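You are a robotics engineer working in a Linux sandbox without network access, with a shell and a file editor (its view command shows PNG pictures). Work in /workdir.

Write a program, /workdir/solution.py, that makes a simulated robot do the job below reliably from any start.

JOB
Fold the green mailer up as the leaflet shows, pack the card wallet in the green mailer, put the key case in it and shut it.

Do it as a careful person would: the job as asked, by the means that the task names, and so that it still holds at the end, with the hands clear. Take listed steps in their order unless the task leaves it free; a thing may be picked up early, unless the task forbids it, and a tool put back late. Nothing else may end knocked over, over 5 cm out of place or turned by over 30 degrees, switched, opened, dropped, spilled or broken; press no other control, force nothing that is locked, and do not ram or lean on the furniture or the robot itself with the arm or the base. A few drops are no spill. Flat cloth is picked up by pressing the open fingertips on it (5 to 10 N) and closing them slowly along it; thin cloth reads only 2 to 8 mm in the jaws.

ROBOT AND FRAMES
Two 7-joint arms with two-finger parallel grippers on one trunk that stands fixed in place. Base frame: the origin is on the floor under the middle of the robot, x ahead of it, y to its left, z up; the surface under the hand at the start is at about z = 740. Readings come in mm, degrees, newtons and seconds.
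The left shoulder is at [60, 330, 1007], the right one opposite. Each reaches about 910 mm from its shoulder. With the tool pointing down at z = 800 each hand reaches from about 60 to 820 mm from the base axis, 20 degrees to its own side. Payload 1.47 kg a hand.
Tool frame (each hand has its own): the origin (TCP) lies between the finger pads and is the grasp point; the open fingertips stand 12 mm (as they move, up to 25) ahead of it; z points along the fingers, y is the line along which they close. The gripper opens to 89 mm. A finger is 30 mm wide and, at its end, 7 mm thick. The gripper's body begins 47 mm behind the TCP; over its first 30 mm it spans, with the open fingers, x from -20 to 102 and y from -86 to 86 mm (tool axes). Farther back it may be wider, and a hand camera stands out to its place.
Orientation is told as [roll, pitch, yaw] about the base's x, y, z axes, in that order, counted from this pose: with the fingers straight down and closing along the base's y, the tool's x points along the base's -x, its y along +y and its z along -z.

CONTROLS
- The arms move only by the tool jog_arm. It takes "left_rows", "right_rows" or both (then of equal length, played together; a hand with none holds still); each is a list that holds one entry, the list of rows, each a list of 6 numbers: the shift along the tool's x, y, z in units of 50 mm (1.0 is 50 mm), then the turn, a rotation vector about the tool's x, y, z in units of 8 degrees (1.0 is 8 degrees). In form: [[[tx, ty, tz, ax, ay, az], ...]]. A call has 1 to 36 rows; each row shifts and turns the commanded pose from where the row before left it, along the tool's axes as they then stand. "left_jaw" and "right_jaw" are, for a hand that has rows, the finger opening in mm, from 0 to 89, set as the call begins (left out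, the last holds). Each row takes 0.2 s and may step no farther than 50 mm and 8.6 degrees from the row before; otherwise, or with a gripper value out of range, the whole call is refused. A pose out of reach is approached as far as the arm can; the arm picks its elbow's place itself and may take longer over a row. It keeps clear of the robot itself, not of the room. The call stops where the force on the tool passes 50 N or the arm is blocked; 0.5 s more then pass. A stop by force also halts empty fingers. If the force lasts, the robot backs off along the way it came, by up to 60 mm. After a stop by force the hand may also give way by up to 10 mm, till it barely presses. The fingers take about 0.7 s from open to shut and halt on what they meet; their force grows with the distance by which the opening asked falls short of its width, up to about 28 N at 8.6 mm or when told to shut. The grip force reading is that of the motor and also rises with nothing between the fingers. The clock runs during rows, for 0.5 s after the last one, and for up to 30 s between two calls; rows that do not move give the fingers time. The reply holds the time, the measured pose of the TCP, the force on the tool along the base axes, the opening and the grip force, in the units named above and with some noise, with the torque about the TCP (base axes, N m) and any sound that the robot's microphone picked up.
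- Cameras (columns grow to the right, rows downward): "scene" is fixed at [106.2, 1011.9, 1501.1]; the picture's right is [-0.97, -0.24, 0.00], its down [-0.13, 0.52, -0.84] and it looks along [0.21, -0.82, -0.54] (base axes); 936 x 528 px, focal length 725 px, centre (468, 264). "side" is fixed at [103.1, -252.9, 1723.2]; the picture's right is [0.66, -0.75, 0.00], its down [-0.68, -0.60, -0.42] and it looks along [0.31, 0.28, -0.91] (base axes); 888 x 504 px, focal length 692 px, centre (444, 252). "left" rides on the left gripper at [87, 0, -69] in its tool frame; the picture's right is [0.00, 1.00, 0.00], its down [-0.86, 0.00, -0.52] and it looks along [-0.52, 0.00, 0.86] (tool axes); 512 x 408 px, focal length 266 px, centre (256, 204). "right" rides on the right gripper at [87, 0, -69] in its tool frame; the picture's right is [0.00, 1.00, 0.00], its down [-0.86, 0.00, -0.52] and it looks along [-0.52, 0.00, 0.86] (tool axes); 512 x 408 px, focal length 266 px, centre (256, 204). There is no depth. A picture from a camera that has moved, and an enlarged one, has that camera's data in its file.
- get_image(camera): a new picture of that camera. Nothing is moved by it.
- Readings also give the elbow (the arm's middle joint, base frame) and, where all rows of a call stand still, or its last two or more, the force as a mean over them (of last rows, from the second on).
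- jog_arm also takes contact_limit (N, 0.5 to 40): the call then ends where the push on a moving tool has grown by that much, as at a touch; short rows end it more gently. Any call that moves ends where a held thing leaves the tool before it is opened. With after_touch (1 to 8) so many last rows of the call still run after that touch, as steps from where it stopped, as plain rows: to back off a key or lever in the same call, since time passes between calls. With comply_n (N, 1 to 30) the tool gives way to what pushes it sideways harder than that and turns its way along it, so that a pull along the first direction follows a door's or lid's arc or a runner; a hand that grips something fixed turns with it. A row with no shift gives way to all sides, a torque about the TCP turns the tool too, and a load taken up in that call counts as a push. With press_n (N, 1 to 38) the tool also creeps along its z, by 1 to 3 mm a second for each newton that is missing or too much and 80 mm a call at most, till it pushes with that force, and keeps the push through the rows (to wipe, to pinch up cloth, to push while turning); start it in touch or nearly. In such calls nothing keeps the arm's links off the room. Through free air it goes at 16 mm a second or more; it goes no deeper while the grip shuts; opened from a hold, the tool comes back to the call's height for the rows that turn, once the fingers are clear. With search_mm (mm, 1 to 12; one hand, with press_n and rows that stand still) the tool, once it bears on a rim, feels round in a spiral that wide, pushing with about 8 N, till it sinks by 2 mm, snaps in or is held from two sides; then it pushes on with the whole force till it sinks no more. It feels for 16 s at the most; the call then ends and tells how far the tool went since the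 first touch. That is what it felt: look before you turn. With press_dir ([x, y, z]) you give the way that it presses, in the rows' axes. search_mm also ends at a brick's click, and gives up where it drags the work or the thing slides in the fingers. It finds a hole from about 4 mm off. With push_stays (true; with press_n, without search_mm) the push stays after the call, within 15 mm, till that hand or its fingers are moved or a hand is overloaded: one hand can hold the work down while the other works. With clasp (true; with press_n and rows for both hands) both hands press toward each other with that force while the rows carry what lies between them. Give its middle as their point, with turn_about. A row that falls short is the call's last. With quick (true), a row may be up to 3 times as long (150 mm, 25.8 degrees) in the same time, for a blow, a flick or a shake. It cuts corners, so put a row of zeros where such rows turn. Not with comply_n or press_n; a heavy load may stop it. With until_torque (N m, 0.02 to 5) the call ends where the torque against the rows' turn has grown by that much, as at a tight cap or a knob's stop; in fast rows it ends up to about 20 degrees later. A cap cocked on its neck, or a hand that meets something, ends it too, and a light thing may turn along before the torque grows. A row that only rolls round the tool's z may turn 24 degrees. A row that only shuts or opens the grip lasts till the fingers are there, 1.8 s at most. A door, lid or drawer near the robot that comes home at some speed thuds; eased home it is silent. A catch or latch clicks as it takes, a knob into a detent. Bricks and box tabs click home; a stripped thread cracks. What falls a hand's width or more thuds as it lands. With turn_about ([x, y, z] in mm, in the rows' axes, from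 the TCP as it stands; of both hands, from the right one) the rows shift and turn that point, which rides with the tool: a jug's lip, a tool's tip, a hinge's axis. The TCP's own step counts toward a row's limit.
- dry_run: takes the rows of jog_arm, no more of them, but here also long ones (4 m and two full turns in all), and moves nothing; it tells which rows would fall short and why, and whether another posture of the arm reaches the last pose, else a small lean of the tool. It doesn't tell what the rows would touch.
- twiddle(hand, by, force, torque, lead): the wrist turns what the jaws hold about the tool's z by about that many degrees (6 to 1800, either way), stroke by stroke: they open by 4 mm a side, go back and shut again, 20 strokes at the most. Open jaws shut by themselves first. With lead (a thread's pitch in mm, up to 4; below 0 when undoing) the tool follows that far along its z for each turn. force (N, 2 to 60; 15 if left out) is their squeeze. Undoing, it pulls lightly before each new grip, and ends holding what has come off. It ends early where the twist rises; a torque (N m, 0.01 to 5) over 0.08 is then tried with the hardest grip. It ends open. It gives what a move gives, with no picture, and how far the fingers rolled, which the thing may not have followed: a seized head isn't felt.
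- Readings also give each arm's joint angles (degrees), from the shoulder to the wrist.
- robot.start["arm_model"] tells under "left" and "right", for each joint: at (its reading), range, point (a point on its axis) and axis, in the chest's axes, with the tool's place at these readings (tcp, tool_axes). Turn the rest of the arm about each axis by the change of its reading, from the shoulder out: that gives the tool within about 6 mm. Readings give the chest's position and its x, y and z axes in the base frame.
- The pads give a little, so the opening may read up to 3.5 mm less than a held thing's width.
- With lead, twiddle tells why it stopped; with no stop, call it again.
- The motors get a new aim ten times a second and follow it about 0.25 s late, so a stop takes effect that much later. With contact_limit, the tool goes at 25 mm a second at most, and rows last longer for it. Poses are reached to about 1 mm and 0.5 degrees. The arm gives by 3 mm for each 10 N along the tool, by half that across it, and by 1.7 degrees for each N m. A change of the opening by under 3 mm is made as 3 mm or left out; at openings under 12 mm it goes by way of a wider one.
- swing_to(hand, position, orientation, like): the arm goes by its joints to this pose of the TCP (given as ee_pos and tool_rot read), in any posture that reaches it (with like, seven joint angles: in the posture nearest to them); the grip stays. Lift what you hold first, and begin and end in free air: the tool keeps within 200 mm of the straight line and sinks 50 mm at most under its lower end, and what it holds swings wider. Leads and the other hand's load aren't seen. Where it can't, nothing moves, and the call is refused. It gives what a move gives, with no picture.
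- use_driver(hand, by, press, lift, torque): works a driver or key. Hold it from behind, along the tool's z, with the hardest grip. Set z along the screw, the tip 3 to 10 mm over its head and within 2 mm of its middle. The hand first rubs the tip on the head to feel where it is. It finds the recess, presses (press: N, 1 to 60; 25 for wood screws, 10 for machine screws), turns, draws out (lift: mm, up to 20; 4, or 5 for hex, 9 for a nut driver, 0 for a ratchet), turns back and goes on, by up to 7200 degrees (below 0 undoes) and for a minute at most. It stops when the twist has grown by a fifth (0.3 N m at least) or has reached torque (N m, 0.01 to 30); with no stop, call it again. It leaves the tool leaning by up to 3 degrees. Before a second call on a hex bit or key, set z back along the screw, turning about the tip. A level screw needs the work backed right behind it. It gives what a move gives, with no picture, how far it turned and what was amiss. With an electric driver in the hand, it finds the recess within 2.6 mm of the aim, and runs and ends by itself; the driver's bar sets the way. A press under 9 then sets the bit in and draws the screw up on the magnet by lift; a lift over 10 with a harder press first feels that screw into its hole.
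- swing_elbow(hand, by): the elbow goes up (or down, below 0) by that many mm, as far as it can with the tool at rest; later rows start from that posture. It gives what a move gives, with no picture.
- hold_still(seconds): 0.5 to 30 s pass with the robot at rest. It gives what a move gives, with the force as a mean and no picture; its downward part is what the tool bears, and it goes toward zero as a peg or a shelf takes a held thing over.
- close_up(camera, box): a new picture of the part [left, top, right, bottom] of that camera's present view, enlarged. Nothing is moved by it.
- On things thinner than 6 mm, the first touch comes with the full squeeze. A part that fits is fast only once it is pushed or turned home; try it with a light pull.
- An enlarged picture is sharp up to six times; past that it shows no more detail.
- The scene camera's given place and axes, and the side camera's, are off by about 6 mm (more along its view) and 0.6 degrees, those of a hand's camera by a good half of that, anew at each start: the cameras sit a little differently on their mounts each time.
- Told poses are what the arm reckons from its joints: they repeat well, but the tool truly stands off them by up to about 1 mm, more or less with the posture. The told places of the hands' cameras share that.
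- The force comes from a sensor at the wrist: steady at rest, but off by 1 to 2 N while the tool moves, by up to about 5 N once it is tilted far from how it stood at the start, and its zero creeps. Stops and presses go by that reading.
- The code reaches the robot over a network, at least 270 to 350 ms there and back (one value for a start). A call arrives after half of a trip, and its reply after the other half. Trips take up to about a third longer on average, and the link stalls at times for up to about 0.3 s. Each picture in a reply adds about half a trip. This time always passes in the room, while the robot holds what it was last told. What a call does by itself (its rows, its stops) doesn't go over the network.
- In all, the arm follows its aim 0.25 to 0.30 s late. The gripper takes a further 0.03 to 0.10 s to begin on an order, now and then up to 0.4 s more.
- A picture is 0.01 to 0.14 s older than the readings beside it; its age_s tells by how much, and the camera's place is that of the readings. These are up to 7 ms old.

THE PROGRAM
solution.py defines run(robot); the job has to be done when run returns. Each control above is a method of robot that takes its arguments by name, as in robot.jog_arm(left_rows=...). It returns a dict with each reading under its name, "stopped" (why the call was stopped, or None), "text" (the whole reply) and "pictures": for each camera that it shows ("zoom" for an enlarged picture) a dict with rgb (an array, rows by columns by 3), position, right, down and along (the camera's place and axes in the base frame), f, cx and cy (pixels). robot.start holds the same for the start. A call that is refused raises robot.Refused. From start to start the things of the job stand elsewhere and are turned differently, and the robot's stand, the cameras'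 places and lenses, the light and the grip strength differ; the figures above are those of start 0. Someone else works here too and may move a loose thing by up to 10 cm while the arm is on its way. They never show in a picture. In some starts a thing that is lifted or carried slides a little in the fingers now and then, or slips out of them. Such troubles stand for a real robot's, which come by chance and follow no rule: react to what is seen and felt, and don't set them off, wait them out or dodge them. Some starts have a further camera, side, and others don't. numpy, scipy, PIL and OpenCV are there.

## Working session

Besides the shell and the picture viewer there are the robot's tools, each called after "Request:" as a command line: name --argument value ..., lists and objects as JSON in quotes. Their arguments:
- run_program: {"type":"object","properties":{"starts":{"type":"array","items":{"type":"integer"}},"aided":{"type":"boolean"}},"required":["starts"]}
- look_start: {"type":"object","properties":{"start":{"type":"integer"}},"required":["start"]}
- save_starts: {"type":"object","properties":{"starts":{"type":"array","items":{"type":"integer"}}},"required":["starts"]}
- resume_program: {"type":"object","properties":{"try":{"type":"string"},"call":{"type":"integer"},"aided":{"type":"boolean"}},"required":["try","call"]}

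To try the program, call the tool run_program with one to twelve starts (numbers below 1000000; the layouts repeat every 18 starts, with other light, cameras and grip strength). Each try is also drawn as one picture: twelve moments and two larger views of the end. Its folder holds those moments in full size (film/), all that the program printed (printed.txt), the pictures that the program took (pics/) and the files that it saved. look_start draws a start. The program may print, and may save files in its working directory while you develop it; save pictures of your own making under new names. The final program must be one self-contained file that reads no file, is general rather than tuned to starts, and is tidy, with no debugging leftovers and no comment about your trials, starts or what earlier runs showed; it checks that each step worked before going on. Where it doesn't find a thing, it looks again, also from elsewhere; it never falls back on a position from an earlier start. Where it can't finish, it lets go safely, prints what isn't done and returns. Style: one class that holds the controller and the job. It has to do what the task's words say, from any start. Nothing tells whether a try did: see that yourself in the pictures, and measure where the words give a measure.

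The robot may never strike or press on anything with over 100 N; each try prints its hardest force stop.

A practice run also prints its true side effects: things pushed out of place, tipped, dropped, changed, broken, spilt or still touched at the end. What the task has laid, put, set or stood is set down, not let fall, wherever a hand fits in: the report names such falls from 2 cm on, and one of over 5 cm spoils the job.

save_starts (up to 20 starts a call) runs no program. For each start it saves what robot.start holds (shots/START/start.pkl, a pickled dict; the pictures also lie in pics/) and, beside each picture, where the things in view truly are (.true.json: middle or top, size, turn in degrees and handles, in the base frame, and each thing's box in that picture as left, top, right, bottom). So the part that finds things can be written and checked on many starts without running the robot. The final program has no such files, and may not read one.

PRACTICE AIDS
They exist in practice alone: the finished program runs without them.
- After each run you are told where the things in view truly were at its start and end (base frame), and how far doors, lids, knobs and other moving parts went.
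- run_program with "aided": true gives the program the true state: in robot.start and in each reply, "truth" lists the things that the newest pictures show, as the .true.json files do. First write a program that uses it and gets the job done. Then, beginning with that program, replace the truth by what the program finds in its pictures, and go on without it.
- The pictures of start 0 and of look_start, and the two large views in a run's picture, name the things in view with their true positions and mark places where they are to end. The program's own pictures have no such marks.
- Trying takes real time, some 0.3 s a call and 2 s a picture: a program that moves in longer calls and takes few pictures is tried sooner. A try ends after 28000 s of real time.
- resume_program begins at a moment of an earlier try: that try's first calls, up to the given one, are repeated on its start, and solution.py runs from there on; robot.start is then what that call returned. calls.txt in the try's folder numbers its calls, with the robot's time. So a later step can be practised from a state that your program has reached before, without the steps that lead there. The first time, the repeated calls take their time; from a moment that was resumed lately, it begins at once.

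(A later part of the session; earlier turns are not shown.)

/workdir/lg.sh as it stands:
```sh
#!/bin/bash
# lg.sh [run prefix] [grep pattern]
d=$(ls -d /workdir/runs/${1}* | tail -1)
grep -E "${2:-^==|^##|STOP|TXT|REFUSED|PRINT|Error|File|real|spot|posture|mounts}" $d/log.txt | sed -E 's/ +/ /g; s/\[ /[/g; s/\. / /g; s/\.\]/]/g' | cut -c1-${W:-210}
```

```bash
cd /workdir && sed -n 420,800p job.py
```

```text
                print("on the way up:", trouble)
            self.settle()

    # ------------------------------------------------------------------ seeing

    @staticmethod
    def draw_blank():
        """A chart of the flat blank (panel numbers, four cells a mm), and marks along the panels' edges:
        panel, u, v, z, the edge's direction, and on a crease the side to which its round bulges."""
        chart = np.zeros((2400, 2400), np.uint8)
        for number, (*_, outline) in enumerate(PANELS.values(), 1):
            cv2.fillPoly(chart, [np.int32(np.round(4 * np.fliplr(outline) + 1200))], number)
        marks = []
        for number, (*_, outline) in enumerate(PANELS.values()):
            for a, b in zip(np.array(outline), np.roll(outline, -1, 0)):
                count, way = int(np.linalg.norm(b - a) / 4), unit(b - a)
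                for point in np.linspace(a, b, 2 * count + 1)[1::2]:
                    crease = all(chart[tuple(np.int32(4 * point + k * vec(way[1], -way[0]) + 1200))] for k in (-3, 3))
                    marks += [(number, *point, 0 if crease else k * SKIN, *way, 0, k * crease) for k in (-1, 1)]
        return chart, np.array(marks)

    @staticmethod
    def frames(state):
        """For each panel the turn and the shift that take it from the flat blank to the base frame."""
        frames = {"base": (turn("z", state["heading"]), vec(state["x"], state["y"], TABLE + SKIN))}
        for name in CREASES:
            parent, point, way, _ = PANELS[name]
            axes, shift = frames[parent]
            fold, point = spin(np.radians(state[name]) * vec(*way, 0)), vec(*point, 0)
            frames[name] = axes @ fold, shift + axes @ (point - fold @ point)
        return [np.array(column) for column in zip(*frames.values())]

    def view(self, camera, picture):
        """Adds white-balanced colours, greenness and a mask of the hand's own fingers to a picture."""
        rgb = picture["rgb"].astype(np.float32)
        grey = (np.ptp(rgb, axis=2) < 0.3 * rgb.max(2)) & (rgb.min(2) > 50) & (rgb.max(2) < 250)
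        if grey.sum() > 500:
            cast = np.median(rgb[grey] / rgb[grey].mean(1, keepdims=True), 0)
            rgb /= cast.astype(np.float32)
        rgb = cv2.GaussianBlur(rgb, (0, 0), 0.7)
        green = rgb[..., 1] - (rgb[..., 0] + rgb[..., 2]) / 2
        rows = (np.arange(len(rgb))[:, None] - picture["cy"]) / picture["f"]
        fingers = (camera in HANDS.values()) & (rows > 0.12) & (rgb.max(2) < 70) & (green < 8)
        return dict(picture, camera=camera, rgb=rgb, green=green,
                    card=((green / (rgb.sum(2) + 30) - 0.02) / 0.07).clip(0, 1),
                    free=1 - cv2.dilate(np.float32(fingers), np.ones((5, 5))))

    def snap(self, camera, zoom=False):
        """A new picture, if asked enlarged to the mailer."""
        if zoom:
            whole = self.robot.start["pictures"][camera]
            point, axes = self.pose(camera)
            lens = dict(whole, camera=camera, position=point + axes @ vec(87, 0, -69), right=axes[:, 1],
                        down=axes @ vec(-0.856, 0, -0.516), along=axes @ vec(-0.516, 0, 0.856))
            pixels = self.project(lens, self.state, self.edges(self.state, self.marks))[0]
            size = vec(*whole["rgb"].shape[1::-1])
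            half = size / 2 * min(1, ((np.ptp(pixels, axis=0) + 50) / size).max())
            middle = ((pixels.min(0) + pixels.max(0)) / 2).clip(half, size - half)
            reply = self.robot.close_up(camera=camera, box=[*map(int, np.r_[middle - half, middle + half])])
            return self.view(camera, reply["pictures"]["zoom"])
        return self.view(camera, self.robot.get_image(camera=camera)["pictures"][camera])

    @staticmethod
    def lens(view, state):
        """The camera's place and axes, with the errors of its mount taken out."""
        errors = vec(*[state.get((view["camera"], k), 0) for k in range(6)])
        axes = np.array([view["right"], view["down"], view["along"]])
        return view["position"] + errors[:3] @ axes, spin(errors[3:] / 500) @ axes

    def project(self, view, state, points):
        place, axes = self.lens(view, state)
        local = (points - place) @ axes.T
        depth = local[..., 2].clip(1)
        return view["f"] * local[..., :2] / depth[..., None] + (view["cx"], view["cy"]), depth

    @staticmethod
    def sample(image, pixels):
        return cv2.remap(image, np.float32(pixels - 0.5), None, cv2.INTER_LINEAR)

    def edges(self, state, marks, along=0.0):
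        axes, shifts = (column[np.int32(marks[:, 0])] for column in self.frames(state))
        return np.einsum("nij,nj->ni", axes, marks[:, 1:4] + along * marks[:, 4:7]) + shifts

    def cast(self, view, state, pixels):
        """Whether the model shows a green face (not a cut edge) at these pixels, and how far off it is."""
        place, axes = self.lens(view, state)
        rays = np.c_[(pixels - (view["cx"], view["cy"])) / view["f"], np.ones(len(pixels))] @ axes
        green, depth = np.zeros(len(rays), bool), np.full(len(rays), np.inf)
        for number, (panel, shift) in enumerate(zip(*self.frames(state)), 1):
            start, way = (place - shift) @ panel, panel.T @ rays.T + 1e-9
            for face in -1, 1:
                far = (face * np.sign(start[2]) * SKIN - start[2]) / way[2]
                u, v = np.int32((4 * (start[:2, None] + far * way[:2]) + 1200.5).clip(0, 2399))
                hit = (self.chart[u, v] == number) & (far > 0) & (far < depth)
                green[hit], depth[hit] = face > 0, far[hit]
        return green, depth

    def scan(self, views, names, choices, cell):
        """Gives these creases the choice of angles under which the model covers most green and least else."""
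        grids = []
        for view in views:
            gap = max(2, cell * view["f"] / max(400, view["position"][2] - TABLE))
            rows, columns = view["green"].shape
            pixels = np.stack(np.meshgrid(np.arange(1, columns, gap), np.arange(1, rows, gap)), -1)
            worth = (self.sample(view["card"], pixels) - 0.6) * self.sample(view["free"], pixels)
            grids.append((view, pixels.reshape(-1, 2), worth.ravel()))

        def cover(values):
            state = {**self.state, **dict(zip(names, values))}
            return sum(worth[self.cast(view, state, pixels)[0]].sum() for view, pixels, worth in grids)

        self.state.update(zip(names, max(choices, key=cover)))

    def match(self, view, reach):
        """The marks that bound green in this view, their outward normals, and the nearest such edges
        in the picture: their pixels, and how clear they are."""
        pixels, depth = self.project(view, self.state, self.edges(self.state, self.marks))
        way = self.project(view, self.state, self.edges(self.state, self.marks, 1.0))[0] - pixels
        normals = way[:, ::-1] * (1, -1) / np.linalg.norm(way, axis=1, keepdims=True).clip(1e-6)
        bulge = normals * (self.marks[:, 7] * SKIN * view["f"] / depth)[:, None]
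        (green_a, depth_a), (green_b, depth_b) = (
            self.cast(view, self.state, pixels + bulge + k * normals) for k in (1, -1))
        outward = np.where(self.marks[:, 7] != 0, self.marks[:, 7], green_b * 1.0 - green_a)
        seen = np.where(self.marks[:, 7] != 0, np.isinf(np.where(outward > 0, depth_a, depth_b)), outward != 0)
        seen &= np.minimum(depth_a, depth_b) > depth - 6
        seen &= self.sample(view["free"], pixels[None])[0] > 0.99
        if not seen.any():
            return None
        normals, pixels, bulge = (normals * outward[:, None])[seen], pixels[seen], bulge[seen]
        span = int(reach * view["f"] / np.median(depth)) + 1
        steps = np.arange(-span - 2, span + 3)
        line = (pixels + bulge)[:, None] + steps[:, None] * normals[:, None]
        green, card = self.sample(view["green"], line), self.sample(view["card"], line)
        drop = (green[:, 1:-3] - green[:, 3:-1]).clip(0)
        gate = card[:, :-4] * (1 - card[:, 4:].clip(0, 0.8)) * (self.sample(view["free"], line).min(1) > 0.99)[:, None]
        clear = gate * drop / (green[:, :-4].clip(0) + 10)
        best = (clear * np.exp(-(steps[2:-2] / span) ** 2)).argmax(1)
        weights = drop * (np.abs(np.arange(drop.shape[1]) - best[:, None]) <= 2) + 1e-6
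        offsets = weights @ steps[2:-2] / weights.sum(1)
        return self.marks[seen], normals, pixels + offsets[:, None] * normals, clear[np.arange(len(best)), best]

    def misses(self, view, state, marks, normals, found):
        pixels, depth = self.project(view, state, self.edges(state, marks))
        return ((pixels - found) * normals).sum(1) * depth / view["f"]

    def fit(self, views, names, reaches):
        """Draws the model's edges onto the pictures'.  Returns the share of them that agree."""
        start, share = vec(*[self.state[name] for name in names]), 0
        firmness = vec(*[0.15 if name in MOUNTS else 0.05 if name in CREASES else 0.001 for name in names])
        for reach in reaches:
            matches = [(view, found) for view in views for found in [self.match(view, reach)] if found]
            if not matches:
                return 0

            def misses():
                return np.concatenate([self.misses(view, self.state, *found[:3]) for view, found in matches])

            miss, slopes = misses(), []
            for name in names:
                self.state[name] += 0.1
                slopes.append((misses() - miss) / 0.1)
                self.state[name] -= 0.1
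            slopes, now = np.array(slopes), vec(*[self.state[name] for name in names])
            clear = np.concatenate([found[3] for _, found in matches]) > 0.1
            step = np.zeros(len(names))
            for scale in reach / 2, reach / 3, reach / 4:
                weights = clear / (1 + ((miss + step @ slopes) / scale) ** 2)
                step = -np.linalg.solve(slopes * weights @ slopes.T + np.diag(firmness),
                                        slopes @ (weights * miss) + firmness * (now - start))
            self.state.update(zip(names, now + step))
            share = np.mean(clear & (np.abs(miss + step @ slopes) < 1.5))
        return share

    def ground(self, view, steps, height=0):
        """The pixels of a level square grid round the mailer."""
        points = self.origin + np.stack(np.meshgrid(steps, steps, [height], indexing="ij"), -1)[:, :, 0]
        return self.project(view, self.state, points)[0]

    def search(self, views, twist):
        """Slides the model's silhouette over the pictures, laid flat on the table, at many headings."""
        wide, near = np.arange(-600, 601, 6), np.arange(-288, 289, 6)
        maps = [self.sample((view["card"] - 0.6) * view["free"], self.ground(view, wide)) for view in views]
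        rays = [self.ground(view, near).reshape(-1, 2) for view in views]
        headings = self.state["heading"] + np.arange(-twist, twist + 1, 5)
        scores = np.array([sum(
            cv2.matchTemplate(worth, np.float32(self.cast(view, {**self.state, "heading": heading}, pixels)[0])
                              .reshape(len(near), -1), cv2.TM_CCORR)
            for view, worth, pixels in zip(views, maps, rays)) for heading in headings])
        best, *cells = np.unravel_index(scores.argmax(), scores.shape)
        self.state.update(zip(PLACE, [*(self.origin[:2] + wide[cells] - near[0]), headings[best]]))

    def watch(self, hand, place, target, heading=180):
        """Swings a hand's camera to a place from which it sees a target clear of the fingers."""
        axes = tool(0, 0, heading)
        axes = spin(arc(axes @ vec(-sin(41), 0, cos(41)), target - place)) @ axes
        self.swing(hand, (place - axes @ vec(87, 0, -69), axes))

    def take_posts(self, forward=-70, heading=180):
        for side, hand in HANDS.items():
            self.watch(hand, self.origin + vec(forward, 195 * side, 400),
                       self.origin + 50 * self.axes[:, 0] + 30 * UP, heading)
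        self.wait(0.5)
        self.looking = True

    def survey(self):
        """Finds the flat blank, and from views of it from both ends the errors of the hand cameras."""
        views = [self.view(*entry) for entry in self.robot.start["pictures"].items()]
        self.state["x"], self.state["y"] = (self.aim["left"][0] + self.aim["right"][0])[:2] / 2
        for _ in range(3):
            self.search(views, 180)
            views = []
            for post in (230, 0), (-70, 180):
                self.take_posts(*post)
                views += [self.snap(hand) for hand in HANDS.values()]
            self.fit(views, PLACE, (25, 15, 10))
            if self.fit(views, PLACE + MOUNTS, (10, 6, 4, 3, 2.5, 2.5)) > 0.6:
                return
            self.state.update(dict.fromkeys(MOUNTS, 0.0))
            views.append(self.snap("scene"))
        raise RuntimeError("the flat mailer was not found")

    def look(self, expected):
        """Measures the mailer anew after a stroke that should have set these creases to these angles."""
        if not self.looking:
            self.take_posts()
        before, angles = (vec(*[state[name] for name in expected]) for state in (self.state, expected))
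        plain = [name for name in expected if name[0] not in ("top", "inner")]
        self.state.update(expected)
        for zoom in True, False, False:
            views = [self.snap(hand, zoom) for hand in HANDS.values()]
            if not zoom:
                self.search(views, 45)
                self.search(views, 15)
            self.scan(views, list(expected), np.linspace(angles, before, 5), 6)
            self.fit(views, PLACE, (16, 10, 6, 4))
            for name in plain:
                self.scan(views, [name], self.state[name] + np.arange(-21, 22, 3)[:, None], 3)
            if self.fit(views, PLACE + list({*plain, "front", "back", "lid"}), (6, 4, 3, 2.5)) > 0.5:
                return
        raise RuntimeError("the mailer was not recognised")

    def glance(self, hand):
        """Takes up a small shift of the mailer with one camera."""
        if self.script is None and self.fit([self.snap(hand, True)], PLACE, (10, 6, 3, 2.5)) < 0.35:
            raise RuntimeError("the mailer is not where it was")

    def spot(self, name, view, floor=0):
        """The middle of an item and the direction across it, if this view shows all of it."""
        (width, length, thick), (hue, spread) = ITEMS[name]
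        pixels = self.ground(view, np.arange(-500, 500, 1.5), floor + thick / 2)
        flat = cv2.cvtColor(self.sample(view["rgb"], pixels), cv2.COLOR_RGB2HSV)
        mask = (np.abs((flat[..., 0] - hue + 180) % 360 - 180) < spread) & (flat[..., 1] > 0.33) & (flat[..., 2] > 25)
        for step, size in (cv2.MORPH_OPEN, 3), (cv2.MORPH_CLOSE, 9), (cv2.MORPH_OPEN, 9):     # bridges the stitching
            mask = cv2.morphologyEx(np.uint8(mask), step, cv2.getStructuringElement(cv2.MORPH_ELLIPSE, (size, size)))
        for outline in cv2.findContours(mask, cv2.RETR_EXTERNAL, cv2.CHAIN_APPROX_NONE)[0]:
            corners = 1.5 * cv2.boxPoints(cv2.minAreaRect(outline))[:, ::-1] - 500
            across, along = sorted(np.diff(corners[:3], axis=0), key=np.linalg.norm)
            size = np.linalg.norm([across, along], axis=1)
            if (np.abs(size - (width + 5, length + 5)) < 13).all() and 2.25 * cv2.contourArea(outline) > 0.75 * size.prod():
                return self.origin + vec(*corners.mean(0), floor + thick / 2), np.degrees(np.arctan2(across[1], across[0]))
        return None

    def find(self, name):
        """Looks for an item from where the cameras are, and then over other parts of the table."""
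        for camera in *HANDS.values(), "scene":
            found = self.spot(name, self.snap(camera))
            if found:
                return found
        for forward, (side, hand) in itertools.product((130, -40), HANDS.items()):
            target = self.origin + vec(forward, 260 * side, 0)
            self.watch(hand, target + vec(-160, 0, 440), target)
            self.looking = False
            found = self.spot(name, self.snap(hand))
            if found:
                return found
        raise RuntimeError(f"the {name} was not found")

    # ------------------------------------------------------------------ front and back wall

    def start_front(self):
        def pusher(u, z):
            return self.at((u, -30, z), tool())

        self.over(self.other, pusher(-136, 0), 80)
        self.hold(self.own, self.on_card(28, -30, tool(28, 15, 0)), 33, (-1, 0))
        return self.other, pusher

    def lift_front(self):
        """Nothing gets under flat card, so a finger presses on its edge and lifts it by friction."""
        (hand, pusher), force = self.start_front(), 19 + 2 * self.tries
        self.move(hand, *[pusher(u, z) for u, z in (
            (-136, 14), (-135, 8), (-135, 5), (-134, 3), (-134, 1), (-133, 0), (-131, -1), (-128, -1))], step=25)
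        self.press(hand, [self.aim[hand]] * 10, force, self.axes[:, 0])
        point, axes = self.aim[hand]
        angles = np.r_[np.zeros(5), np.linspace(1, 16, 14), np.linspace(19, 46, 12)]
        self.press(hand, [(point + self.axes @ vec(57 - 57 * cos(a), 0, 57 * sin(a)), axes) for a in angles],
                   force, self.axes[:, 0], 5)
        self.move(hand, pusher(-125, 62), pusher(-145, 60))
        return {"front": 20}

    def crease_front(self):
        hand, pusher = self.start_front()

        def behind(a):
            lag = np.interp(a, [15, 60, 100], [10, 12, 14])
            if a <= 90:
                return pusher(-54 - 57 * cos(a) - SKIN * sin(a) - lag, max(2, 57 * sin(a) - 14))
            return pusher(-54 - 45 * cos(a) - SKIN * sin(a) - lag, SKIN + 45 * sin(a) - SKIN * cos(a))

        def upon(a):
            return pusher(-59 - 57 * cos(a), SKIN + 57 * sin(a) - SKIN * cos(a))

        self.move(hand, pusher(-140, 12), step=20)
        self.move(hand, pusher(-138, 2), behind(15), step=6)
        self.move(hand, *map(behind, np.linspace(18, 130, 30)), still=2)
        self.move(hand, upon(132), upon(140), upon(150), step=3, still=2)
        self.wait(12)
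        self.move(hand, upon(140), upon(125), pusher(-45, 70), pusher(-75, 90), step=8)
        return {"front": 87, ("front ear", 1): -12, ("front ear", -1): -12}

    def start_back(self, pose, brace):
        self.over(self.own, pose, 80)
        self.hold(self.other, self.on_card(10, 40, tool(-20, -25)), 27, brace)

    def lift_lid(self):
        """Lifts the lid by friction, at the slanting front edge of a wing."""
        normal = vec(0.945, 0.327, 0)

        def beside(gap, z):
            return self.at(vec(202, 106, z) + gap * normal, tool(0, 0, 199))

        self.start_back(beside(25, 0), normal[:2])
        self.move(self.own, beside(22, 10), step=20)
        self.move(self.own, beside(20, -1.5), beside(12, -2), step=5, still=3)
        self.load(self.own, -(10 + 1.5 * self.tries) * normal - 2 * UP, 2)
        point, axes = self.aim[self.own]
        self.move(self.own, *[(point + self.axes @ vec(90 * cos(a) - 90, 0, 97 * sin(a)), axes)
                              for a in np.linspace(2, 44, 20)], still=2)
        self.move(self.own, beside(25, 70))
        return {"back": 1, "lid": 14}

    def raise_back(self):
        """Pushes the lid up in the notch between wing and tuck flap; the back wall follows."""
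        axes = tool(0, 40)

        def notch(back):
            lid = back + np.interp(back, [0, 10, 25, 45, 85], [15, 27, 33, 35, 31])
            return self.at((69 + 58 * cos(back) + 96 * cos(lid), 83, 58 * sin(back) + 96 * sin(lid) - 20), axes)

        self.start_back(self.at((236, 100, 5), axes), (0.945, 0.327))
        self.move(self.own, self.at((236, 100, 16), axes), step=20)
        self.move(self.own, self.at((236, 100, 5), axes), self.at((232, 83, 5), axes), notch(0), step=8, still=2)
        self.move(self.own, *map(notch, np.r_[np.linspace(1.5, 15, 10), np.linspace(18.5, 76, 20)]), still=2)
        self.move(self.own, notch(65), notch(55), self.at((190, 130, 130), axes), step=20)
        return {"back": 30, "lid": 21}

    def sweep_back(self):
        """Sweeps lid and back wall forward over the base by the tuck flap's edge."""
        def edge(a):
            radius, drop = (214, 20) if a <= 90 else (194, 0)
            return self.at((70.5 + radius * cos(a), -20, SKIN + radius * sin(a) - drop), tool(0, 15, 0))

        self.hold(self.other, self.on_card(0, -165, tool(0, -20, -90), 70), jaw=70)
        self.over(self.own, edge(40), 230)
        self.move(self.own, *map(edge, range(40, 151, 5)), step=20, still=2)
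        self.wait(5)
        self.move(self.own, *map(edge, range(150, 69, -10)), step=35)
        return {"back": 67, "lid": 24}

    def crease_back(self):
        """Bends the back wall far over.  The holding hand stops the lid, which so comes to lean back."""
        def wall(a):
            point = (54 + 48 * cos(a) + SKIN * sin(a), 10, SKIN + 48 * sin(a) - SKIN * cos(a))
            return self.at(point, tool(np.interp(a, [80, 130], [18, 25]), 15, 0), part=(-15, 0))

        self.hold(self.other, self.on_card(-20, 10, tool(-14, -10)))
        behind = self.at((147, 10, 42), tool(12, 15, 0))
        self.over(self.own, behind, 250)
        self.move(self.own, behind, step=25)
        self.move(self.own, *map(wall, range(65, 141, 5)), step=8, still=2)
        self.move(self.own, wall(150), wall(160), step=4, still=2)
```

```bash
cd /workdir && sed -n 800,1170p job.py
```

```text
        self.move(self.own, wall(150), wall(160), step=4, still=2)
        self.load(self.own, vec(-7, 0, -17), 1.2)
        self.wait(12)
        self.move(self.own, *map(wall, range(150, 69, -10)), step=12)
        self.move(self.own, self.at((170, 10, 50), tool(15, 15, 0)), self.at((175, 10, 240), tool(0, 0, 0)))
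        return {"back": 85, "lid": -28, ("back ear", 1): -13, ("back ear", -1): -13}

    # ------------------------------------------------------------------ ears and side walls

    def fold_ear(self, end):
        """Sweeps the front (-1) or back (1) ear far inward, low down so that its wall is not pulled over."""
        back = end > 0
        name = "back ear" if back else "front ear", self.side

        def ear(a):
            axes = tool(end * np.interp(a, [0, 40, 120], (6, -3, -7) if back else (10, 0, -6)),
                        np.interp(a, [-25, 40, 140], (38, 42, 40) if back else (20, 36, 30)), 182)
            radius = np.interp(a, [80, 100, 125, 150], (44, 22, 25, 38) if back else (44, 42, 42, 42))
            normal = vec(end * cos(a), sin(a), 0)
            point = vec(end * (54 - radius * sin(a)), 87.2 + radius * cos(a), 0) + SKIN * normal - corner(axes, normal)
            return self.at((*point[:2], 8 + droop(axes)), axes)

        self.hold(self.other, self.on_card(-8, -35, tool(-4, -10, 248)))
        start = min(self.state[name], 40) - 17
        point, axes = ear(start)
        out = self.axes @ vec(end / 2, 1, 0)
        self.over(self.own, (point + 12 * out, axes), 130)
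        self.move(self.own, (point + 8 * out + 25 * UP, axes), (point, axes))
        self.move(self.own, *map(ear, np.linspace(start, 155, 35)[1:]), still=2)
        self.wait(10)
        point, axes = self.aim[self.own]
        self.move(self.own, (point - 45 * axes[:, 2], axes), (point - 60 * axes[:, 2] + 60 * out, axes))
        return {name: 90}

    def roll_side(self):
        """Raises the outer wall and rolls the inner one over the ears.  The other hand grips the
        opposite side and lifts the mailer, so that a finger gets under the flat flap."""
        own, other = self.own, self.other

        def flap(outer, inner, radius, lean, jaw=0):
            top = np.interp(inner, [0, 25, 105, 180], [0, 13, 92, 90])
            point = vec(-8, 90.7, SKIN)
            for length, a in (58.1, 0), (6.7, top), (radius, inner), (SKIN, inner - 90):
                point += length * vec(0, cos(outer + a), sin(outer + a))
            return self.at(point, tool(-8, lean), jaw, (0, -jaw / 2 - (5.3 if inner < 80 else 0)))

        def holder(z):
            return self.at((1, -87.2, z), tool())

        def astride(jaw):
            return self.at((-8, 93.5 - jaw / 2, 14), tool(-8, 0), jaw)

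        first = self.state["outer", -self.side] < 45
        self.over(other, holder(20), jaw=44)
        self.move(other, holder(20))
        if first:                   # dragging the ears down squares their walls
            self.grip(other, 0, 5)
            self.move(other, holder(2), step=3, still=2)
            self.move(other, holder(7), step=3)
            self.grip(other, 14)
        else:
            self.move(other, holder(7))
        self.pinch(other, "the opposite side", 1.5, 13)
        self.move(other, holder(48), step=8)
        if not first:               # turns the mailer to face the robot, on the ground that the blank took up
            point = self.origin + self.axes[:, 0] * np.clip(400 - self.state["x"], 0, 80)
            self.state.update(x=point[0], y=point[1], heading=0)
            self.move(other, holder(48), step=8)
        outside = self.at((-8, 234, 26), tool(-4, 35))
        self.over(own, outside, 100)
        self.move(own, outside, self.at((-8, 200, 25), tool(-4, 45)), step=15, still=2)
        self.play({other: self.path(other, [holder(6)], 5), own: self.path(own, [flap(16, 10, 38, 45)], 2)}, still=2)
        self.move(own, *[flap(a, 10, r, 45) for a, r in ((20, 36), (30, 36), (40, 36), (50, 36), (60, 32), (70, 27), (80, 22))],
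                  step=10, still=2)
        self.move(own, flap(80, 10, 22, 45, 48), step=15, jaw=48, still=3)
        self.move(own, *[flap(90, *keys, 48) for keys in (
            (15, 22, 45), (35, 22, 45), (55, 23, 42), (75, 25, 36), (90, 27, 28), (105, 31, 18), (120, 38, 8), (130, 46, 2))],
            step=4, still=2)
        self.move(own, astride(48), step=6, still=2)
        for jaw in 38, 28, 19, 10, 0:
            self.move(own, astride(max(jaw, 12)), jaw=jaw, still=3)
        self.grip(own, 24)
        self.grip(other, 24)
        point, axes = self.aim[own]
        self.move(own, (point - 70 * axes[:, 2], axes))
        return {"front": 89, "back": 88, **{(name, self.side): 90 for name in ("outer", "top", "inner")}}

    def click_side(self):
        """Presses on the rolled wall, which drives its tabs into the slots."""
        def rim(z):
            return self.at((-8, 86.5, z), tool(-5, 0))

        self.over(self.own, rim(70))
        self.move(self.own, rim(70))
        self.move(self.own, rim(63), rim(51), step=2, still=3)
        self.move(self.own, rim(70))

    # ------------------------------------------------------------------ packing

    def carry(self, name, spot, heading):
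        """Takes an item by its long sides and sets it down on a spot (mailer axes), jaws toward heading."""
        width, _, thick = ITEMS[name][0]
        middle, yaw = self.find(name)
        side = 1 if (middle - self.origin) @ turn("z", self.state["heading"])[:, 1] > 0 else -1
        spot = vec(*spot) * (1, side, 1)

        def stroke(flip, swap):
            hand, axes = self.own, tool(0, 0, side * heading + swap)
            grasp = middle + (ahead(width) - 1) * UP, tool(0, 0, yaw + flip)
            self.move(hand, above(grasp, 190), above(grasp, 70), step=40, jaw=width + 20, still=2)
            if self.script is None:
                seen = self.spot(name, self.snap(hand))
                if not seen or np.linalg.norm(seen[0] - middle) > 45:
                    raise RuntimeError(f"the {name} has moved")
                grasp = grasp[0] + seen[0] - middle, turn("z", (seen[1] - yaw + 90) % 180 - 90) @ grasp[1]
            self.move(hand, above(grasp, 40))
            self.move(hand, above(grasp, 10), grasp, step=12, still=1)
            self.pinch(hand, f"the {name}", width - 9, width + 3, width - 14)
            self.carrying = True
            u, v, _ = (middle - self.origin) @ self.axes
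            aside = self.origin + self.axes @ vec(u, max(v, 215), 80 + ahead(width)), grasp[1]
            self.move(hand, above(grasp, 73), aside, self.at((spot[0], 215, 80), axes, width), step=22)
            self.glance(self.other)
            top, bottom = (self.at((*spot[:2], z), axes, width) for z in (80, spot[2] + thick / 2 - 1))
            self.move(hand, top, above(bottom, 22), step=15, still=2)
            self.move(hand, above(bottom, -3), step=2, contact_limit=3)
            self.carrying = False
            self.move(hand, above(self.aim[hand], 1), jaw=width + 6, still=3)
            self.move(hand, top, step=15)
            return {"lid": self.state["lid"]}

        if not self.looking:
            self.take_posts()
        self.perform(stroke, [side], sorted((90, -90), key=lambda flip: cos(yaw + flip)), (90, -90))

    # ------------------------------------------------------------------ wings, tuck flap and lid

    def on_lid(self, lid, along, inward=0.0, v=0.0):
        """A point along the lid from its hinge and inward of it, when the lid stands at this angle."""
        return vec(56 + along * cos(lid) - inward * sin(lid), v, 59.6 + along * sin(lid) + inward * cos(lid))

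    def steady(self):
        """Presses on the outer corner of the side wall, clear of lid and wing."""
        axes = tool(0, 15, 90)
        pose = self.at(vec(-20, 91.5, 61) + 10 * axes[:, 0], axes, 22)
        self.move(self.own, above(pose, 150), jaw=22)
        self.pin(self.own, pose, 18)

    def stand_lid(self):
        """Pushes the lid forward past the upright, where it then stays."""
        def behind(lid):
            return self.at(self.on_lid(lid, 158) + vec(-32, -5, -24), tool(0, -8, -90), 70)

        self.steady()
        self.move(self.other, above(behind(self.lid - 8), 70), behind(self.lid - 8), jaw=70)
        self.move(self.other, *map(behind, np.linspace(self.lid, 112 + 8 * self.tries, 12)), step=15, still=2)
        self.wait(5)
        self.move(self.other, behind(100), behind(85), above(behind(85), 60), step=15)
        return {"lid": 0}

    def fold_wing(self):
        """The other hand grips the lid upright, and a finger sweeps the wing round."""
        own, other = self.own, self.other

        def edge(lid, along):
            return self.at(self.on_lid(lid, along, 0, 14 - 0.14 * along), tool(0, -8, -90))

        def wing(a):
            axes, normal = tool(-4, 40), vec(cos(a), sin(a), 0)
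            point = self.on_lid(90, 64, 40 * sin(a), 79.2 + 40 * cos(a))
            return self.at(point + SKIN * normal - corner(axes, normal), axes)

        self.move(other, edge(self.lid, 190), jaw=70)
        self.move(other, edge(self.lid, 135), edge(90, 120), edge(90, 100), step=20, still=1)
        self.pinch(other, "the lid", 1.5, 7)
        (point, axes), out = wing(-40), self.axes[:, 1]
        self.move(own, (point + 50 * out + 100 * UP, axes), (point + 45 * out, axes), (point, axes), jaw=0)
        self.move(own, *map(wing, [*range(-35, 101, 5), *range(105, 154, 4)]), still=2)
        self.wait(8)
        self.move(own, *map(wing, range(142, 49, -10)), step=20)
        point, axes = self.aim[own]
        self.move(own, (point + 40 * out, axes), (point + 60 * out + 100 * UP, axes))
        self.grip(other, 40, 3)
        self.move(other, edge(90, 190))
        return {("wing", self.side): 88, "lid": 0}

    def fold_tuck(self):
        """Rolls the tuck flap forward in the jaws.  It keeps enough spring to hold the lid shut."""
        lid, tuck = self.lid, self.state["tuck"]

        def flap(lid, tuck, radius=19):
            point = self.on_lid(lid, 104.7 + radius * cos(tuck), radius * sin(tuck), -15)
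            return self.at(point, turn("y", 90 - lid - tuck) @ tool(0, -15, -90))

        hand = self.other
        self.steady()
        self.move(hand, flap(lid, tuck, 90), jaw=60)
        self.move(hand, flap(lid, tuck), step=20, still=1)
        self.pinch(hand, "the tuck flap", 1.5, 7)
        self.move(hand, *[flap(*keys) for keys in np.linspace((lid, tuck), (45, max(tuck, 45)), 10)], step=12)
        self.move(hand, *[flap(45, a) for a in np.linspace(max(tuck, 45), 108, 10)], still=2)
        self.wait(6)
        self.move(hand, *[flap(*keys) for keys in np.linspace((45, 108), (85, 64), 9)], step=12, still=2)
        self.grip(hand, 50)
        self.move(hand, flap(85, 64, 80))
        return {"tuck": 62, "lid": -6}

    def shut_lid(self):
        """The open jaws take the corner of lid and tuck flap between them, fold it tight, lead the
        flap in behind the front wall and press the lid home."""
        def rear(lid, radius, pitch, jaw):
            point = self.on_lid(lid, 104.7 - radius, -SKIN, -15)
            return self.at(point, turn("y", -pitch) @ tool(0, 0, -90), jaw, (0, -jaw / 2))

        def vee(lid, tuck, radius):
            jaw = 2 * radius * cos(tuck / 2) + 2 * SKIN * sin(tuck / 2)
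            return rear(lid, radius, lid + tuck / 2 - 180, jaw), jaw

        start = min(self.lid, 135) - 12
        keys = [(a, *(np.interp(a, [66, 90, 110, 125, 135], k) for k in ([6, 15, 18, 20, 20], [0, 0, -5, -18, -25])), 85)
                for a in np.linspace(start, 135, 8)]
        hand = self.other
        self.steady()
        self.move(hand, above(rear(*keys[0]), 90), jaw=85)
        self.move(hand, rear(*keys[0]), step=20)
        self.move(hand, *[rear(*key) for key in keys[1:]], step=10, still=2)
        self.move(hand, rear(135, 20, -25, 74), jaw=74, still=2)
        for tuck, radius in (58, 41), (72, 41), (86, 40), (100, 39), (114, 37):
            pose, jaw = vee(135, tuck, radius)
            self.move(hand, pose, step=5, jaw=jaw, still=2)
        self.move(hand, *[vee(a, 114, 37)[0] for a in (140, 145, 150, 154)], step=5, still=2)
        self.move(hand, *[rear(*key, jaw) for key in (
            (157, 34, 20), (160, 32, 5), (165, 30, -5), (172, 28, -8), (180, 26, -8))], step=4, still=2)
        home = self.aim[hand]
        self.move(hand, above(home, -4), step=2, still=3)
        self.wait(5)
        self.move(hand, above(home, 60), step=10)
        return {"lid": 91, "tuck": 89}

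    # ------------------------------------------------------------------ the job

    def pursue(self, what, choose):
        """Does the action that choose() names and looks at what came of it, till none is needed."""
        done = []
        while action := choose():
            self.tries, self.expected = done.count(action), {}
            if self.tries > 3:
                raise RuntimeError(f"could not {what}")
            done.append(action)
            try:
                action[0](*action[1:])
            except (RuntimeError, self.robot.Refused) as trouble:
                print(f"while trying to {what}: {trouble}")
            self.withdraw()
            self.look(self.expected)

    def outline(self, name, found):
        """An item's corners in mailer axes."""
        corners = np.array([(1, 1, 0), (1, -1, 0), (-1, -1, 0), (-1, 1, 0)]) * ITEMS[name][0] / 2
        return (found[0] + corners @ turn("z", found[1]).T - self.origin) @ self.axes

    def lies_within(self, name, middle, half, floor):
        for hand in HANDS.values():
            found = self.spot(name, self.snap(hand), floor)
            if found:
                return (np.abs(self.outline(name, found)[:, :2] - middle) < half).all()
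        return False

    def shift(self, name, spot, heading):
        """Carries an item till it is seen to lie at a spot."""
        target = self.origin + turn("z", self.state["heading"]) @ spot

        def choose():
            seen = filter(None, (self.spot(name, self.snap(hand), spot[2]) for hand in HANDS.values()))
            if not any(np.linalg.norm((middle - target)[:2]) < 25 for middle, _ in seen):
                return self.carry, name, tuple(spot), heading

        self.pursue(f"move the {name}", choose)

    def fold_front(self):
        def choose():
            if self.state["front"] < 80:
                return self.perform, self.lift_front if self.state["front"] < 10 else self.crease_front, HANDS

        self.pursue("fold the front wall", choose)

    def fold_back(self):
        """Folds the back wall from the side to which the lid points.  An item that lies where the
        finger has to go waits on the flat side flap meanwhile."""
        side = 1 if self.state["heading"] > 0 else -1

        def choose():
            if self.state["back"] < 20:
                return self.perform, self.lift_lid if self.lid < 8 else self.raise_back, [side]
            if self.state["back"] < 78:
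                swept = self.state["back"] > 55 and self.state["lid"] > 5
                return self.perform, self.crease_back if swept else self.sweep_back, [side, -side]

        waiting = []
        for name in ITEMS:
            found, self.side = self.find(name), side
            zone = np.float32([(200, 76), (256, 76), (256, 132), (200, 132)])
            if cv2.intersectConvexConvex(zone, np.float32(self.outline(name, found)[:, :2]))[0] > 0:
                waiting.append((name, found))
                self.shift(name, vec(0, 175 * side, 2 * SKIN), 90)
        self.pursue("fold the back wall", choose)
        for name, (middle, yaw) in waiting:
            spot = (middle - self.origin) @ turn("z", self.state["heading"])
            self.shift(name, spot * (1, 1, 0), yaw - self.state["heading"])

    def fold_ears(self):
        def choose():
            for side, (end, name) in itertools.product(HANDS, ((-1, "front ear"), (1, "back ear"))):
                if self.state[name, side] < 78:
                    return self.perform, self.fold_ear, [side], [end]

        self.pursue("fold the ears in", choose)

    def fold_sides(self):
        """Begins with the side that is turned away from the robot."""
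        def choose():
            if self.state["outer", side] < 82:
                return self.perform, self.roll_side, [side]
            self.state.update({("top", side): 90, ("inner", side): 90})
            if self.clicks < 2:
                return self.perform, self.click_side, [side]

        for side in (-1, 1) if self.state["heading"] > 0 else (1, -1):
            self.clicks = 0
            self.pursue("roll a side wall over and click it home", choose)

    def pack(self):
        def choose():
            if not self.lies_within(name, (0, 0), (57, 87), floor):
                return self.carry, name, (0, 0, floor), 0

        floor = 2 * SKIN
        for name, ((*_, thick), _) in ITEMS.items():
            self.pursue(f"pack the {name}", choose)
            floor += thick

    def shut(self):
        def choose():
            wings = [side for side in (-1, 1) if self.state["wing", side] < 80]
            if self.lid > 176 and self.state["tuck"] > 78:
                return None
            if self.lid < 72:
                return self.perform, self.stand_lid, HANDS
            if wings:
                return self.perform, self.fold_wing, wings[:1]
            return self.perform, self.fold_tuck if self.state["tuck"] < 48 else self.shut_lid, HANDS

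        self.pursue("shut the lid", choose)

    def work(self):
        steps = [("finding the mailer", self.survey), ("the front wall", self.fold_front),
                 ("the back wall", self.fold_back), ("the ears", self.fold_ears), ("the side walls", self.fold_sides),
                 ("packing the card wallet and the key case", self.pack), ("shutting the mailer", self.shut)]
        try:
            while steps:
                steps[0][1]()
                steps.pop(0)
            print("done: the mailer is folded, packed and shut")
        except (RuntimeError, self.robot.Refused) as trouble:
            self.withdraw()
            print(f"{trouble}; not done:", ", ".join(what for what, _ in steps))


def run(robot):
    MailerJob(robot).work()
```

```bash
cd /workdir && ls runs | tail -8; W=230 ./lg.sh 050_start0 | head -90
```

```text
049_start0
049_start13
049_start17
049_start2
049_start5
050_start0
050_start17
050_start4
== survey @10: [331.5 -54.6 28.8] err[-1.5 1.4 -1.2] share0.82
 mounts [3.8 1 1.8 -1.7 2.5 -9.9 0.8 -1.6 3.2 3.1 0.7 -7.3]
## lift_front ({1: 'left', -1: 'right'},)
== look @27: [335.1 -49.3 27.8] err[-1.9 0.7 -1.2] F3/0 L-3/-0 share0.78
## lift_front ({1: 'left', -1: 'right'},)
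37 jog_a t109 r[-117.4 -29.1 3.5]F[0 1 0]w0 STOP stopped in row 14 (left hand): the force on the tool passed its limit at 50 N (the reading | box[12 -1]0
PRINT while trying to fold the front wall: stopped in row 14 (left hand): the force on the tool passed its limit at 50 N (the readings are from after the stop); the commanded pose is now the measured one
== look @43: [344.7 -44.7 27.4] err[-1.3 0.3 -0.6] F5/1 L-3/0 share0.80
## lift_front ({1: 'left', -1: 'right'},)
== look @60: [351.3 -37.7 26.3] err[-1.7 0.3 -0.7] F37 B2/0 L-3/-0 share0.75
## crease_front ({1: 'left', -1: 'right'},)
== look @79: [348.3 -35 26.3] err[-0.7 1 -0.7] F89 lfe-13 rfe-14 share0.75
 spot card wallet left [412.8 238 748 ] (array([2.8, 1 , 0 ]), np.float32(-1.1))
 spot key case left [566.3 -321.8 748 ] (array([-2.7, -6.8, 0 ]), np.float32(-1.1))
## lift_lid ([1],)
== look @100: [347 -36 26.5] err[-1 1 -0.5] F89 L12/14 lfe-13 rfe-14 share0.82
## raise_back ([1],)
== look @117: [346.4 -37.1 26.6] err[-1.6 0.9 -1.4] F88 B31 L19 lfe-13 rfe-14 share0.81
## sweep_back ([1, -1],)
128 jog_a t373 l[156.5 3.2 216.1]F[-0 0 0]w0 r[-5.7 -162.8 69.9]F[-0 1 0]w70 STOP stopped in row 3 (right hand): the held thing left the tool; the commanded pose is now the |
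== look @134: [345.8 -36.8 26.4] err[-1.2 1.2 -0.6] F88 B70 L22 lfe-13 rfe-14 share0.76
## crease_back ([1, -1],)
== look @155: [344.1 -38.5 26.6] err[-1.9 1.5 -1.4] F88 B85 L-28 lfe-13 lbe-19 rfe-14 rbe-22/-18 share0.86
## fold_ear ([1], [-1])
== look @172: [343.2 -39.6 26.5] err[-1.8 1.4 -1.5] F78 B84 L-28 lfe87/90 lbe-19 rfe-14 rbe-22/-18 share0.80
## fold_ear ([1], [1])
 posture left 9 [63.5 -18.4 -47.2 123 -156.6 -49.3 31.4]
== look @189: [341.7 -40.9 26.2] err[-1.3 1.1 -0.8] F78/77 B76 L-34/-42 lfe87/90 lbe89 lw0/-6 rfe-14 rbe-22/-18 share0.67
## fold_ear ([-1], [-1])
== look @206: [340.4 -39.3 26.2] err[-1.6 0.7 -0.8] F81 B75 L-43 lfe87/90 lbe89 lw0/-6 rfe91 rbe-22/-18 share0.82
## fold_ear ([-1], [1])
== look @223: [339.1 -38.1 26.3] err[-1.9 0.9 -0.7] F81 B76 L-43 lfe87/90 lbe89 lw0/-6 rfe91 rbe86/88 share0.83
## roll_side ([-1],)
 posture right 7 [-52.8 -9.8 40.4 115.7 34.7 93.6 135.3]
== look @254: [338.9 -38.3 25.4] err[-0.1 1.7 -0.6] F90 B86/85 L-43 lfe87/90 lbe89 lw0/-6 rfe91/90 rbe86/90 ro89 rt90/78 ri90/101 share0.80
## click_side ([-1],)
258 jog_a t773 r[-7.8 85.3 61.5]F[-9 0 27]w0 TXT heard: click, click | ri86 B88 rt94
== look @265: [338.7 -38.6 25.3] err[-0.3 1.4 -0.7] F90 B90/88 L-42 lfe87/90 lbe89 lw0/-6 rfe91/90 rbe86/90 ro89 rt90/93 ri90/86 share0.79
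## roll_side ([1],)
== look @294: [397.7 -11.4 -0.7] err[2.7 0.6 -0.7] F88/90 B91/88 L-41 lfe87/90 lbe89 lw0/-6 lo87/90 lt90/79 li90/100 rfe91/90 rbe86/90 ro89 rt90/92 ri90/88 share0.59
## click_side ([1],)
298 jog_a t868 l[-8.2 84.9 61.2]F[-5 4 21]w0 TXT heard: click, click | lt90 li91 box[-3 -2]1
== look @305: [399.3 -11.3 -1 ] err[4.3 0.7 -1 ] F86/90 B94/89 L-45/-41 lfe87/90 lbe89 lw0/-6 lo87/90 lt90 li90 rfe91/90 rbe86/90 ro89 rt90/92 ri90/88 share0.63
 spot card wallet left [350.3 232.9 751 ] (array([2.3, 1.9, 3 ]), np.float32(-0.4))
 spot card wallet left [350.6 233 748 ] (array([2.6, 2 , 0 ]), np.float32(-0.4))
## stroke ([1], [90, -90], (90, -90))
 spot card wallet left [345.7 233.2 748 ] (array([-2.3, 2.2, 0 ]), np.float32(-0.4))
== glance @316: [399.8 -9.9 -2.7] err[4.8 2.1 -2.7] F86/90 B94/89 L-45/-41 lfe87/90 lbe89 lw0/-6 lo87/90 lt90 li90 rfe91/90 rbe86/90 ro89 rt90/92 ri90/88 share0.67
318 jog_a t909 l[-1.3 0.8 11 ]F[1 0 1]w52 STOP stopped in row 13 (left hand): the force on the tool changed by as much as was asked; the | box[-4 -2]3
== look @326: [402.3 -11.4 -1.4] err[4.3 0.6 -0.4] F86/90 B94/89 L-45/-42 lfe87/90 lbe89 lw0/-6 lo87/90 lt90 li90 rfe91/90 rbe86/90 ro89 rt90/92 ri90/88 share0.57
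 spot card wallet left [399 -12 751] (array([-2., -1., 0]), np.float32(-1.4))
 spot key case left None None
 spot key case right None None
 spot key case left None None
 spot key case right None None
 spot key case scene None None
 spot key case left None None
 spot key case right None None
 spot key case left None None
 spot key case right None None
PRINT while trying to pack the key case: the key case was not found
== look @345: [401.6 -11.5 -1.7] err[3.6 0.5 -0.7] F87/90 B93/89 L-45/-42 lfe87/90 lbe89 lw0/-6 lo87/90 lt90 li90 rfe91/90 rbe86/90 ro89 rt90/92 ri90/88 share0.56
 spot key case left None None
 spot key case right None None
 spot key case left None None
 spot key case right None None
 spot key case scene None None
 spot key case left None None
 spot key case right None None
 spot key case left None None
 spot key case right None None
PRINT while trying to pack the key case: the key case was not found
== look @363: [401.7 -11 -1.4] err[3.7 1 -0.4] F87/90 B94/89 L-45/-42 lfe87/90 lbe89 lw0/-6 lo87/90 lt90 li90 rfe91/90 rbe86/90 ro89 rt90/92 ri90/88 share0.60
 spot key case left None None
 spot key case right None None
 spot key case left None None
 spot key case right None None
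 spot key case scene None None
 spot key case left None None
 spot key case right None None
 spot key case left None None
 spot key case right None None
PRINT while trying to pack the key case: the key case was not found
== look @381: [398.4 -11 -1.4] err[0.4 1 -0.4] F89/90 B91 L-43 lfe87/90 lbe89 lw0/-6 lo87/90 lt90 li90 rfe91/90 rbe86/90 ro89 rt90/92 ri90/88 share0.59
 spot key case left None None
 spot key case right None None
 spot key case left None None
 spot key case right None None
 spot key case scene None None
 spot key case left None None
```

```bash
cd /workdir && ls runs/050_start0/pics | tail -40; cat mont.py; cat ov.py | head -40
```

```text
419_scene.json
419_scene.png
421_left.json
421_left.png
423_right.json
423_right.png
425_left.json
425_left.png
427_right.json
427_right.png
431_zoom.json
431_zoom.png
432_zoom.json
432_zoom.png
433_left.json
433_left.png
434_right.json
434_right.png
435_left.json
435_left.png
436_right.json
436_right.png
437_scene.json
437_scene.png
439_left.json
439_left.png
441_right.json
441_right.png
443_left.json
443_left.png
445_right.json
445_right.png
449_zoom.json
449_zoom.png
450_zoom.json
450_zoom.png
451_left.json
451_left.png
452_right.json
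452_right.png
import sys
from PIL import Image
def mont(fs,out='/tmp/a.png',cols=3,w=None):
    ims=[Image.open(f).convert('RGB') for f in fs]
    if w: ims=[i.resize((w,int(i.size[1]*w/i.size[0])),Image.LANCZOS) for i in ims]
    W=max(i.size[0] for i in ims); H=max(i.size[1] for i in ims)
    M=Image.new('RGB',(W*min(cols,len(ims)),H*((len(ims)+cols-1)//cols)))
    for k,i in enumerate(ims): M.paste(i,((k%cols)*W,(k//cols)*H))
    M.save(out)
if __name__=='__main__':
    mont(sys.argv[3:],cols=int(sys.argv[1]),w=int(sys.argv[2]) or None)
exec(open('/workdir/chk.py').read())
import sys
def overlay(f,o,yaw,ang,poses=(),out='/tmp/a.png',scale=1.5):
    im=cv2.imread(f); cam=json.load(open(f[:-4]+'.json')); print({k:v for k,v in cam.items() if k not in('truth',)})
    im=cv2.resize(im,None,fx=scale,fy=scale,interpolation=cv2.INTER_CUBIC); im=np.clip(im*1.6,0,255).astype(np.uint8)
    def pr(X):
        d=X@Rz(yaw).T+o-np.array(cam['position']); z=d@cam['along']
        return np.c_[cam['cx']+cam['f']*(d@cam['right'])/z,cam['cy']+cam['f']*(d@cam['down'])/z]*scale
    for n,(A,t) in frames(ang).items():
        P=np.array(PANELS[n][3]); X=np.c_[P,0*P[:,0]]@A.T+t
        cv2.polylines(im,[np.round(pr(X)).astype(np.int32)],True,(0,0,255),1)
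    for (p,Q),w in poses:
        G=gripper(w)
        for x in pr(np.vstack([G['tip']])@Q.T+p): cv2.circle(im,tuple(int(a) for a in x),0,(0,255,255))
    cv2.imwrite(out,im)
```

```bash
cd /workdir && ls runs/050_start0/pics | grep png | awk -F_ '$1>=324 && $1<=344' | tr '\n' ' '; cd runs/050_start0/pics; python3 /workdir/mont.py 3 512 329_left.png 330_right.png 331_scene.png 333_left.png 335_right.png 339_right.png
```

```text
342_zoom.png 343_zoom.png Traceback (most recent call last):
  File "/workdir/mont.py", line 11, in <module>
    mont(sys.argv[3:],cols=int(sys.argv[1]),w=int(sys.argv[2]) or None)
    ~~~~^^^^^^^^^^^^^^^^^^^^^^^^^^^^^^^^^^^^^^^^^^^^^^^^^^^^^^^^^^^^^^^
  File "/workdir/mont.py", line 4, in mont
    ims=[Image.open(f).convert('RGB') for f in fs]
         ~~~~~~~~~~^^^
    fp = builtins.open(filename, "rb")
FileNotFoundError: [Errno 2] No such file or directory: '329_left.png'
```

View /tmp/a.png

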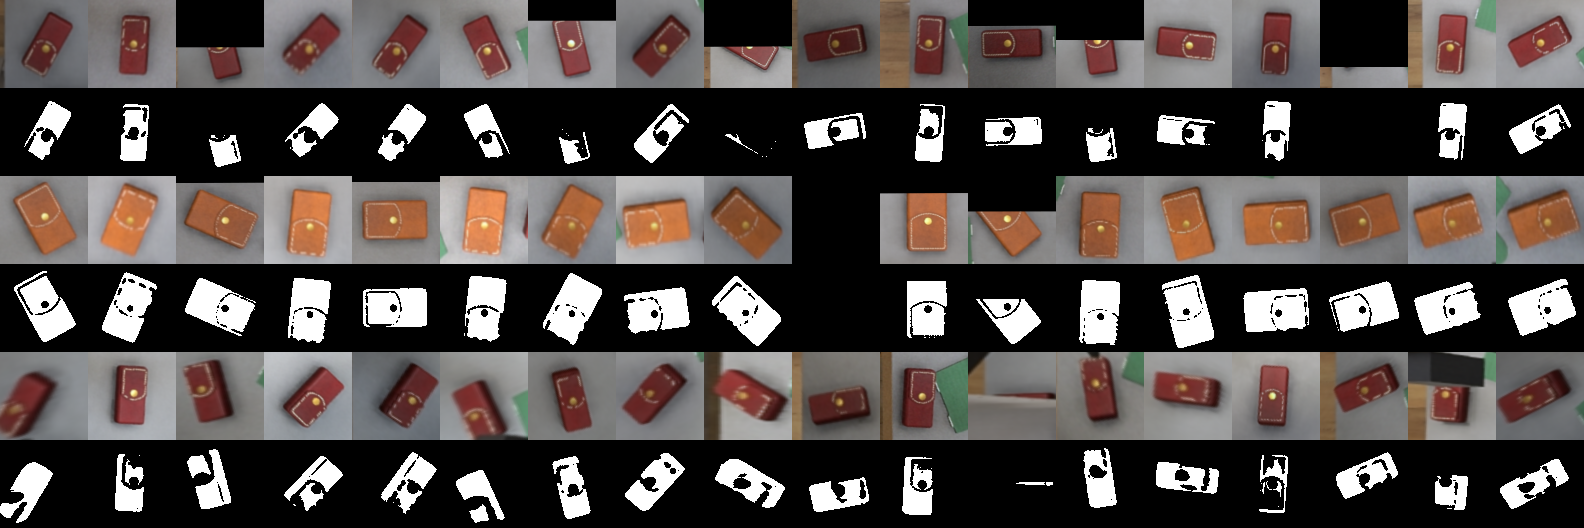

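```bash
cd /workdir && ls runs/050_start0/pics | grep png | tr '\n' ' '; cd runs/050_start0/pics; python3 /workdir/mont.py 3 512 435_left.png 436_right.png 437_scene.png 439_left.png 441_right.png 445_right.png
```

```text
000_left.png 000_right.png 000_scene.png 000_side.png 006_left.png 007_right.png 013_left.png 014_right.png 037_zoom.png 038_zoom.png 060_zoom.png 061_zoom.png 082_zoom.png 083_zoom.png 106_zoom.png 107_zoom.png 108_left.png 109_left.png 129_zoom.png 130_zoom.png 149_zoom.png 150_zoom.png 168_zoom.png 169_zoom.png 192_zoom.png 193_zoom.png 211_zoom.png 212_zoom.png 230_zoom.png 231_zoom.png 249_zoom.png 250_zoom.png 267_zoom.png 268_zoom.png 300_zoom.png 301_zoom.png 312_zoom.png 313_zoom.png 342_zoom.png 343_zoom.png 354_zoom.png 355_zoom.png 356_left.png 357_left.png 360_left.png 366_zoom.png 376_zoom.png 377_zoom.png 378_left.png 379_left.png 380_right.png 381_left.png 382_right.png 383_scene.png 385_left.png 387_right.png 389_left.png 391_right.png 395_zoom.png 396_zoom.png 397_left.png 398_right.png 399_left.png 400_right.png 401_scene.png 403_left.png 405_right.png 407_left.png 409_right.png 413_zoom.png 414_zoom.png 415_left.png 416_right.png 417_left.png 418_right.png 419_scene.png 421_left.png 423_right.png 425_left.png 427_right.png 431_zoom.png 432_zoom.png 433_left.png 434_right.png 435_left.png 436_right.png 437_scene.png 439_left.png 441_right.png 443_left.png 445_right.png 449_zoom.png 450_zoom.png 451_left.png 452_right.png 
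```

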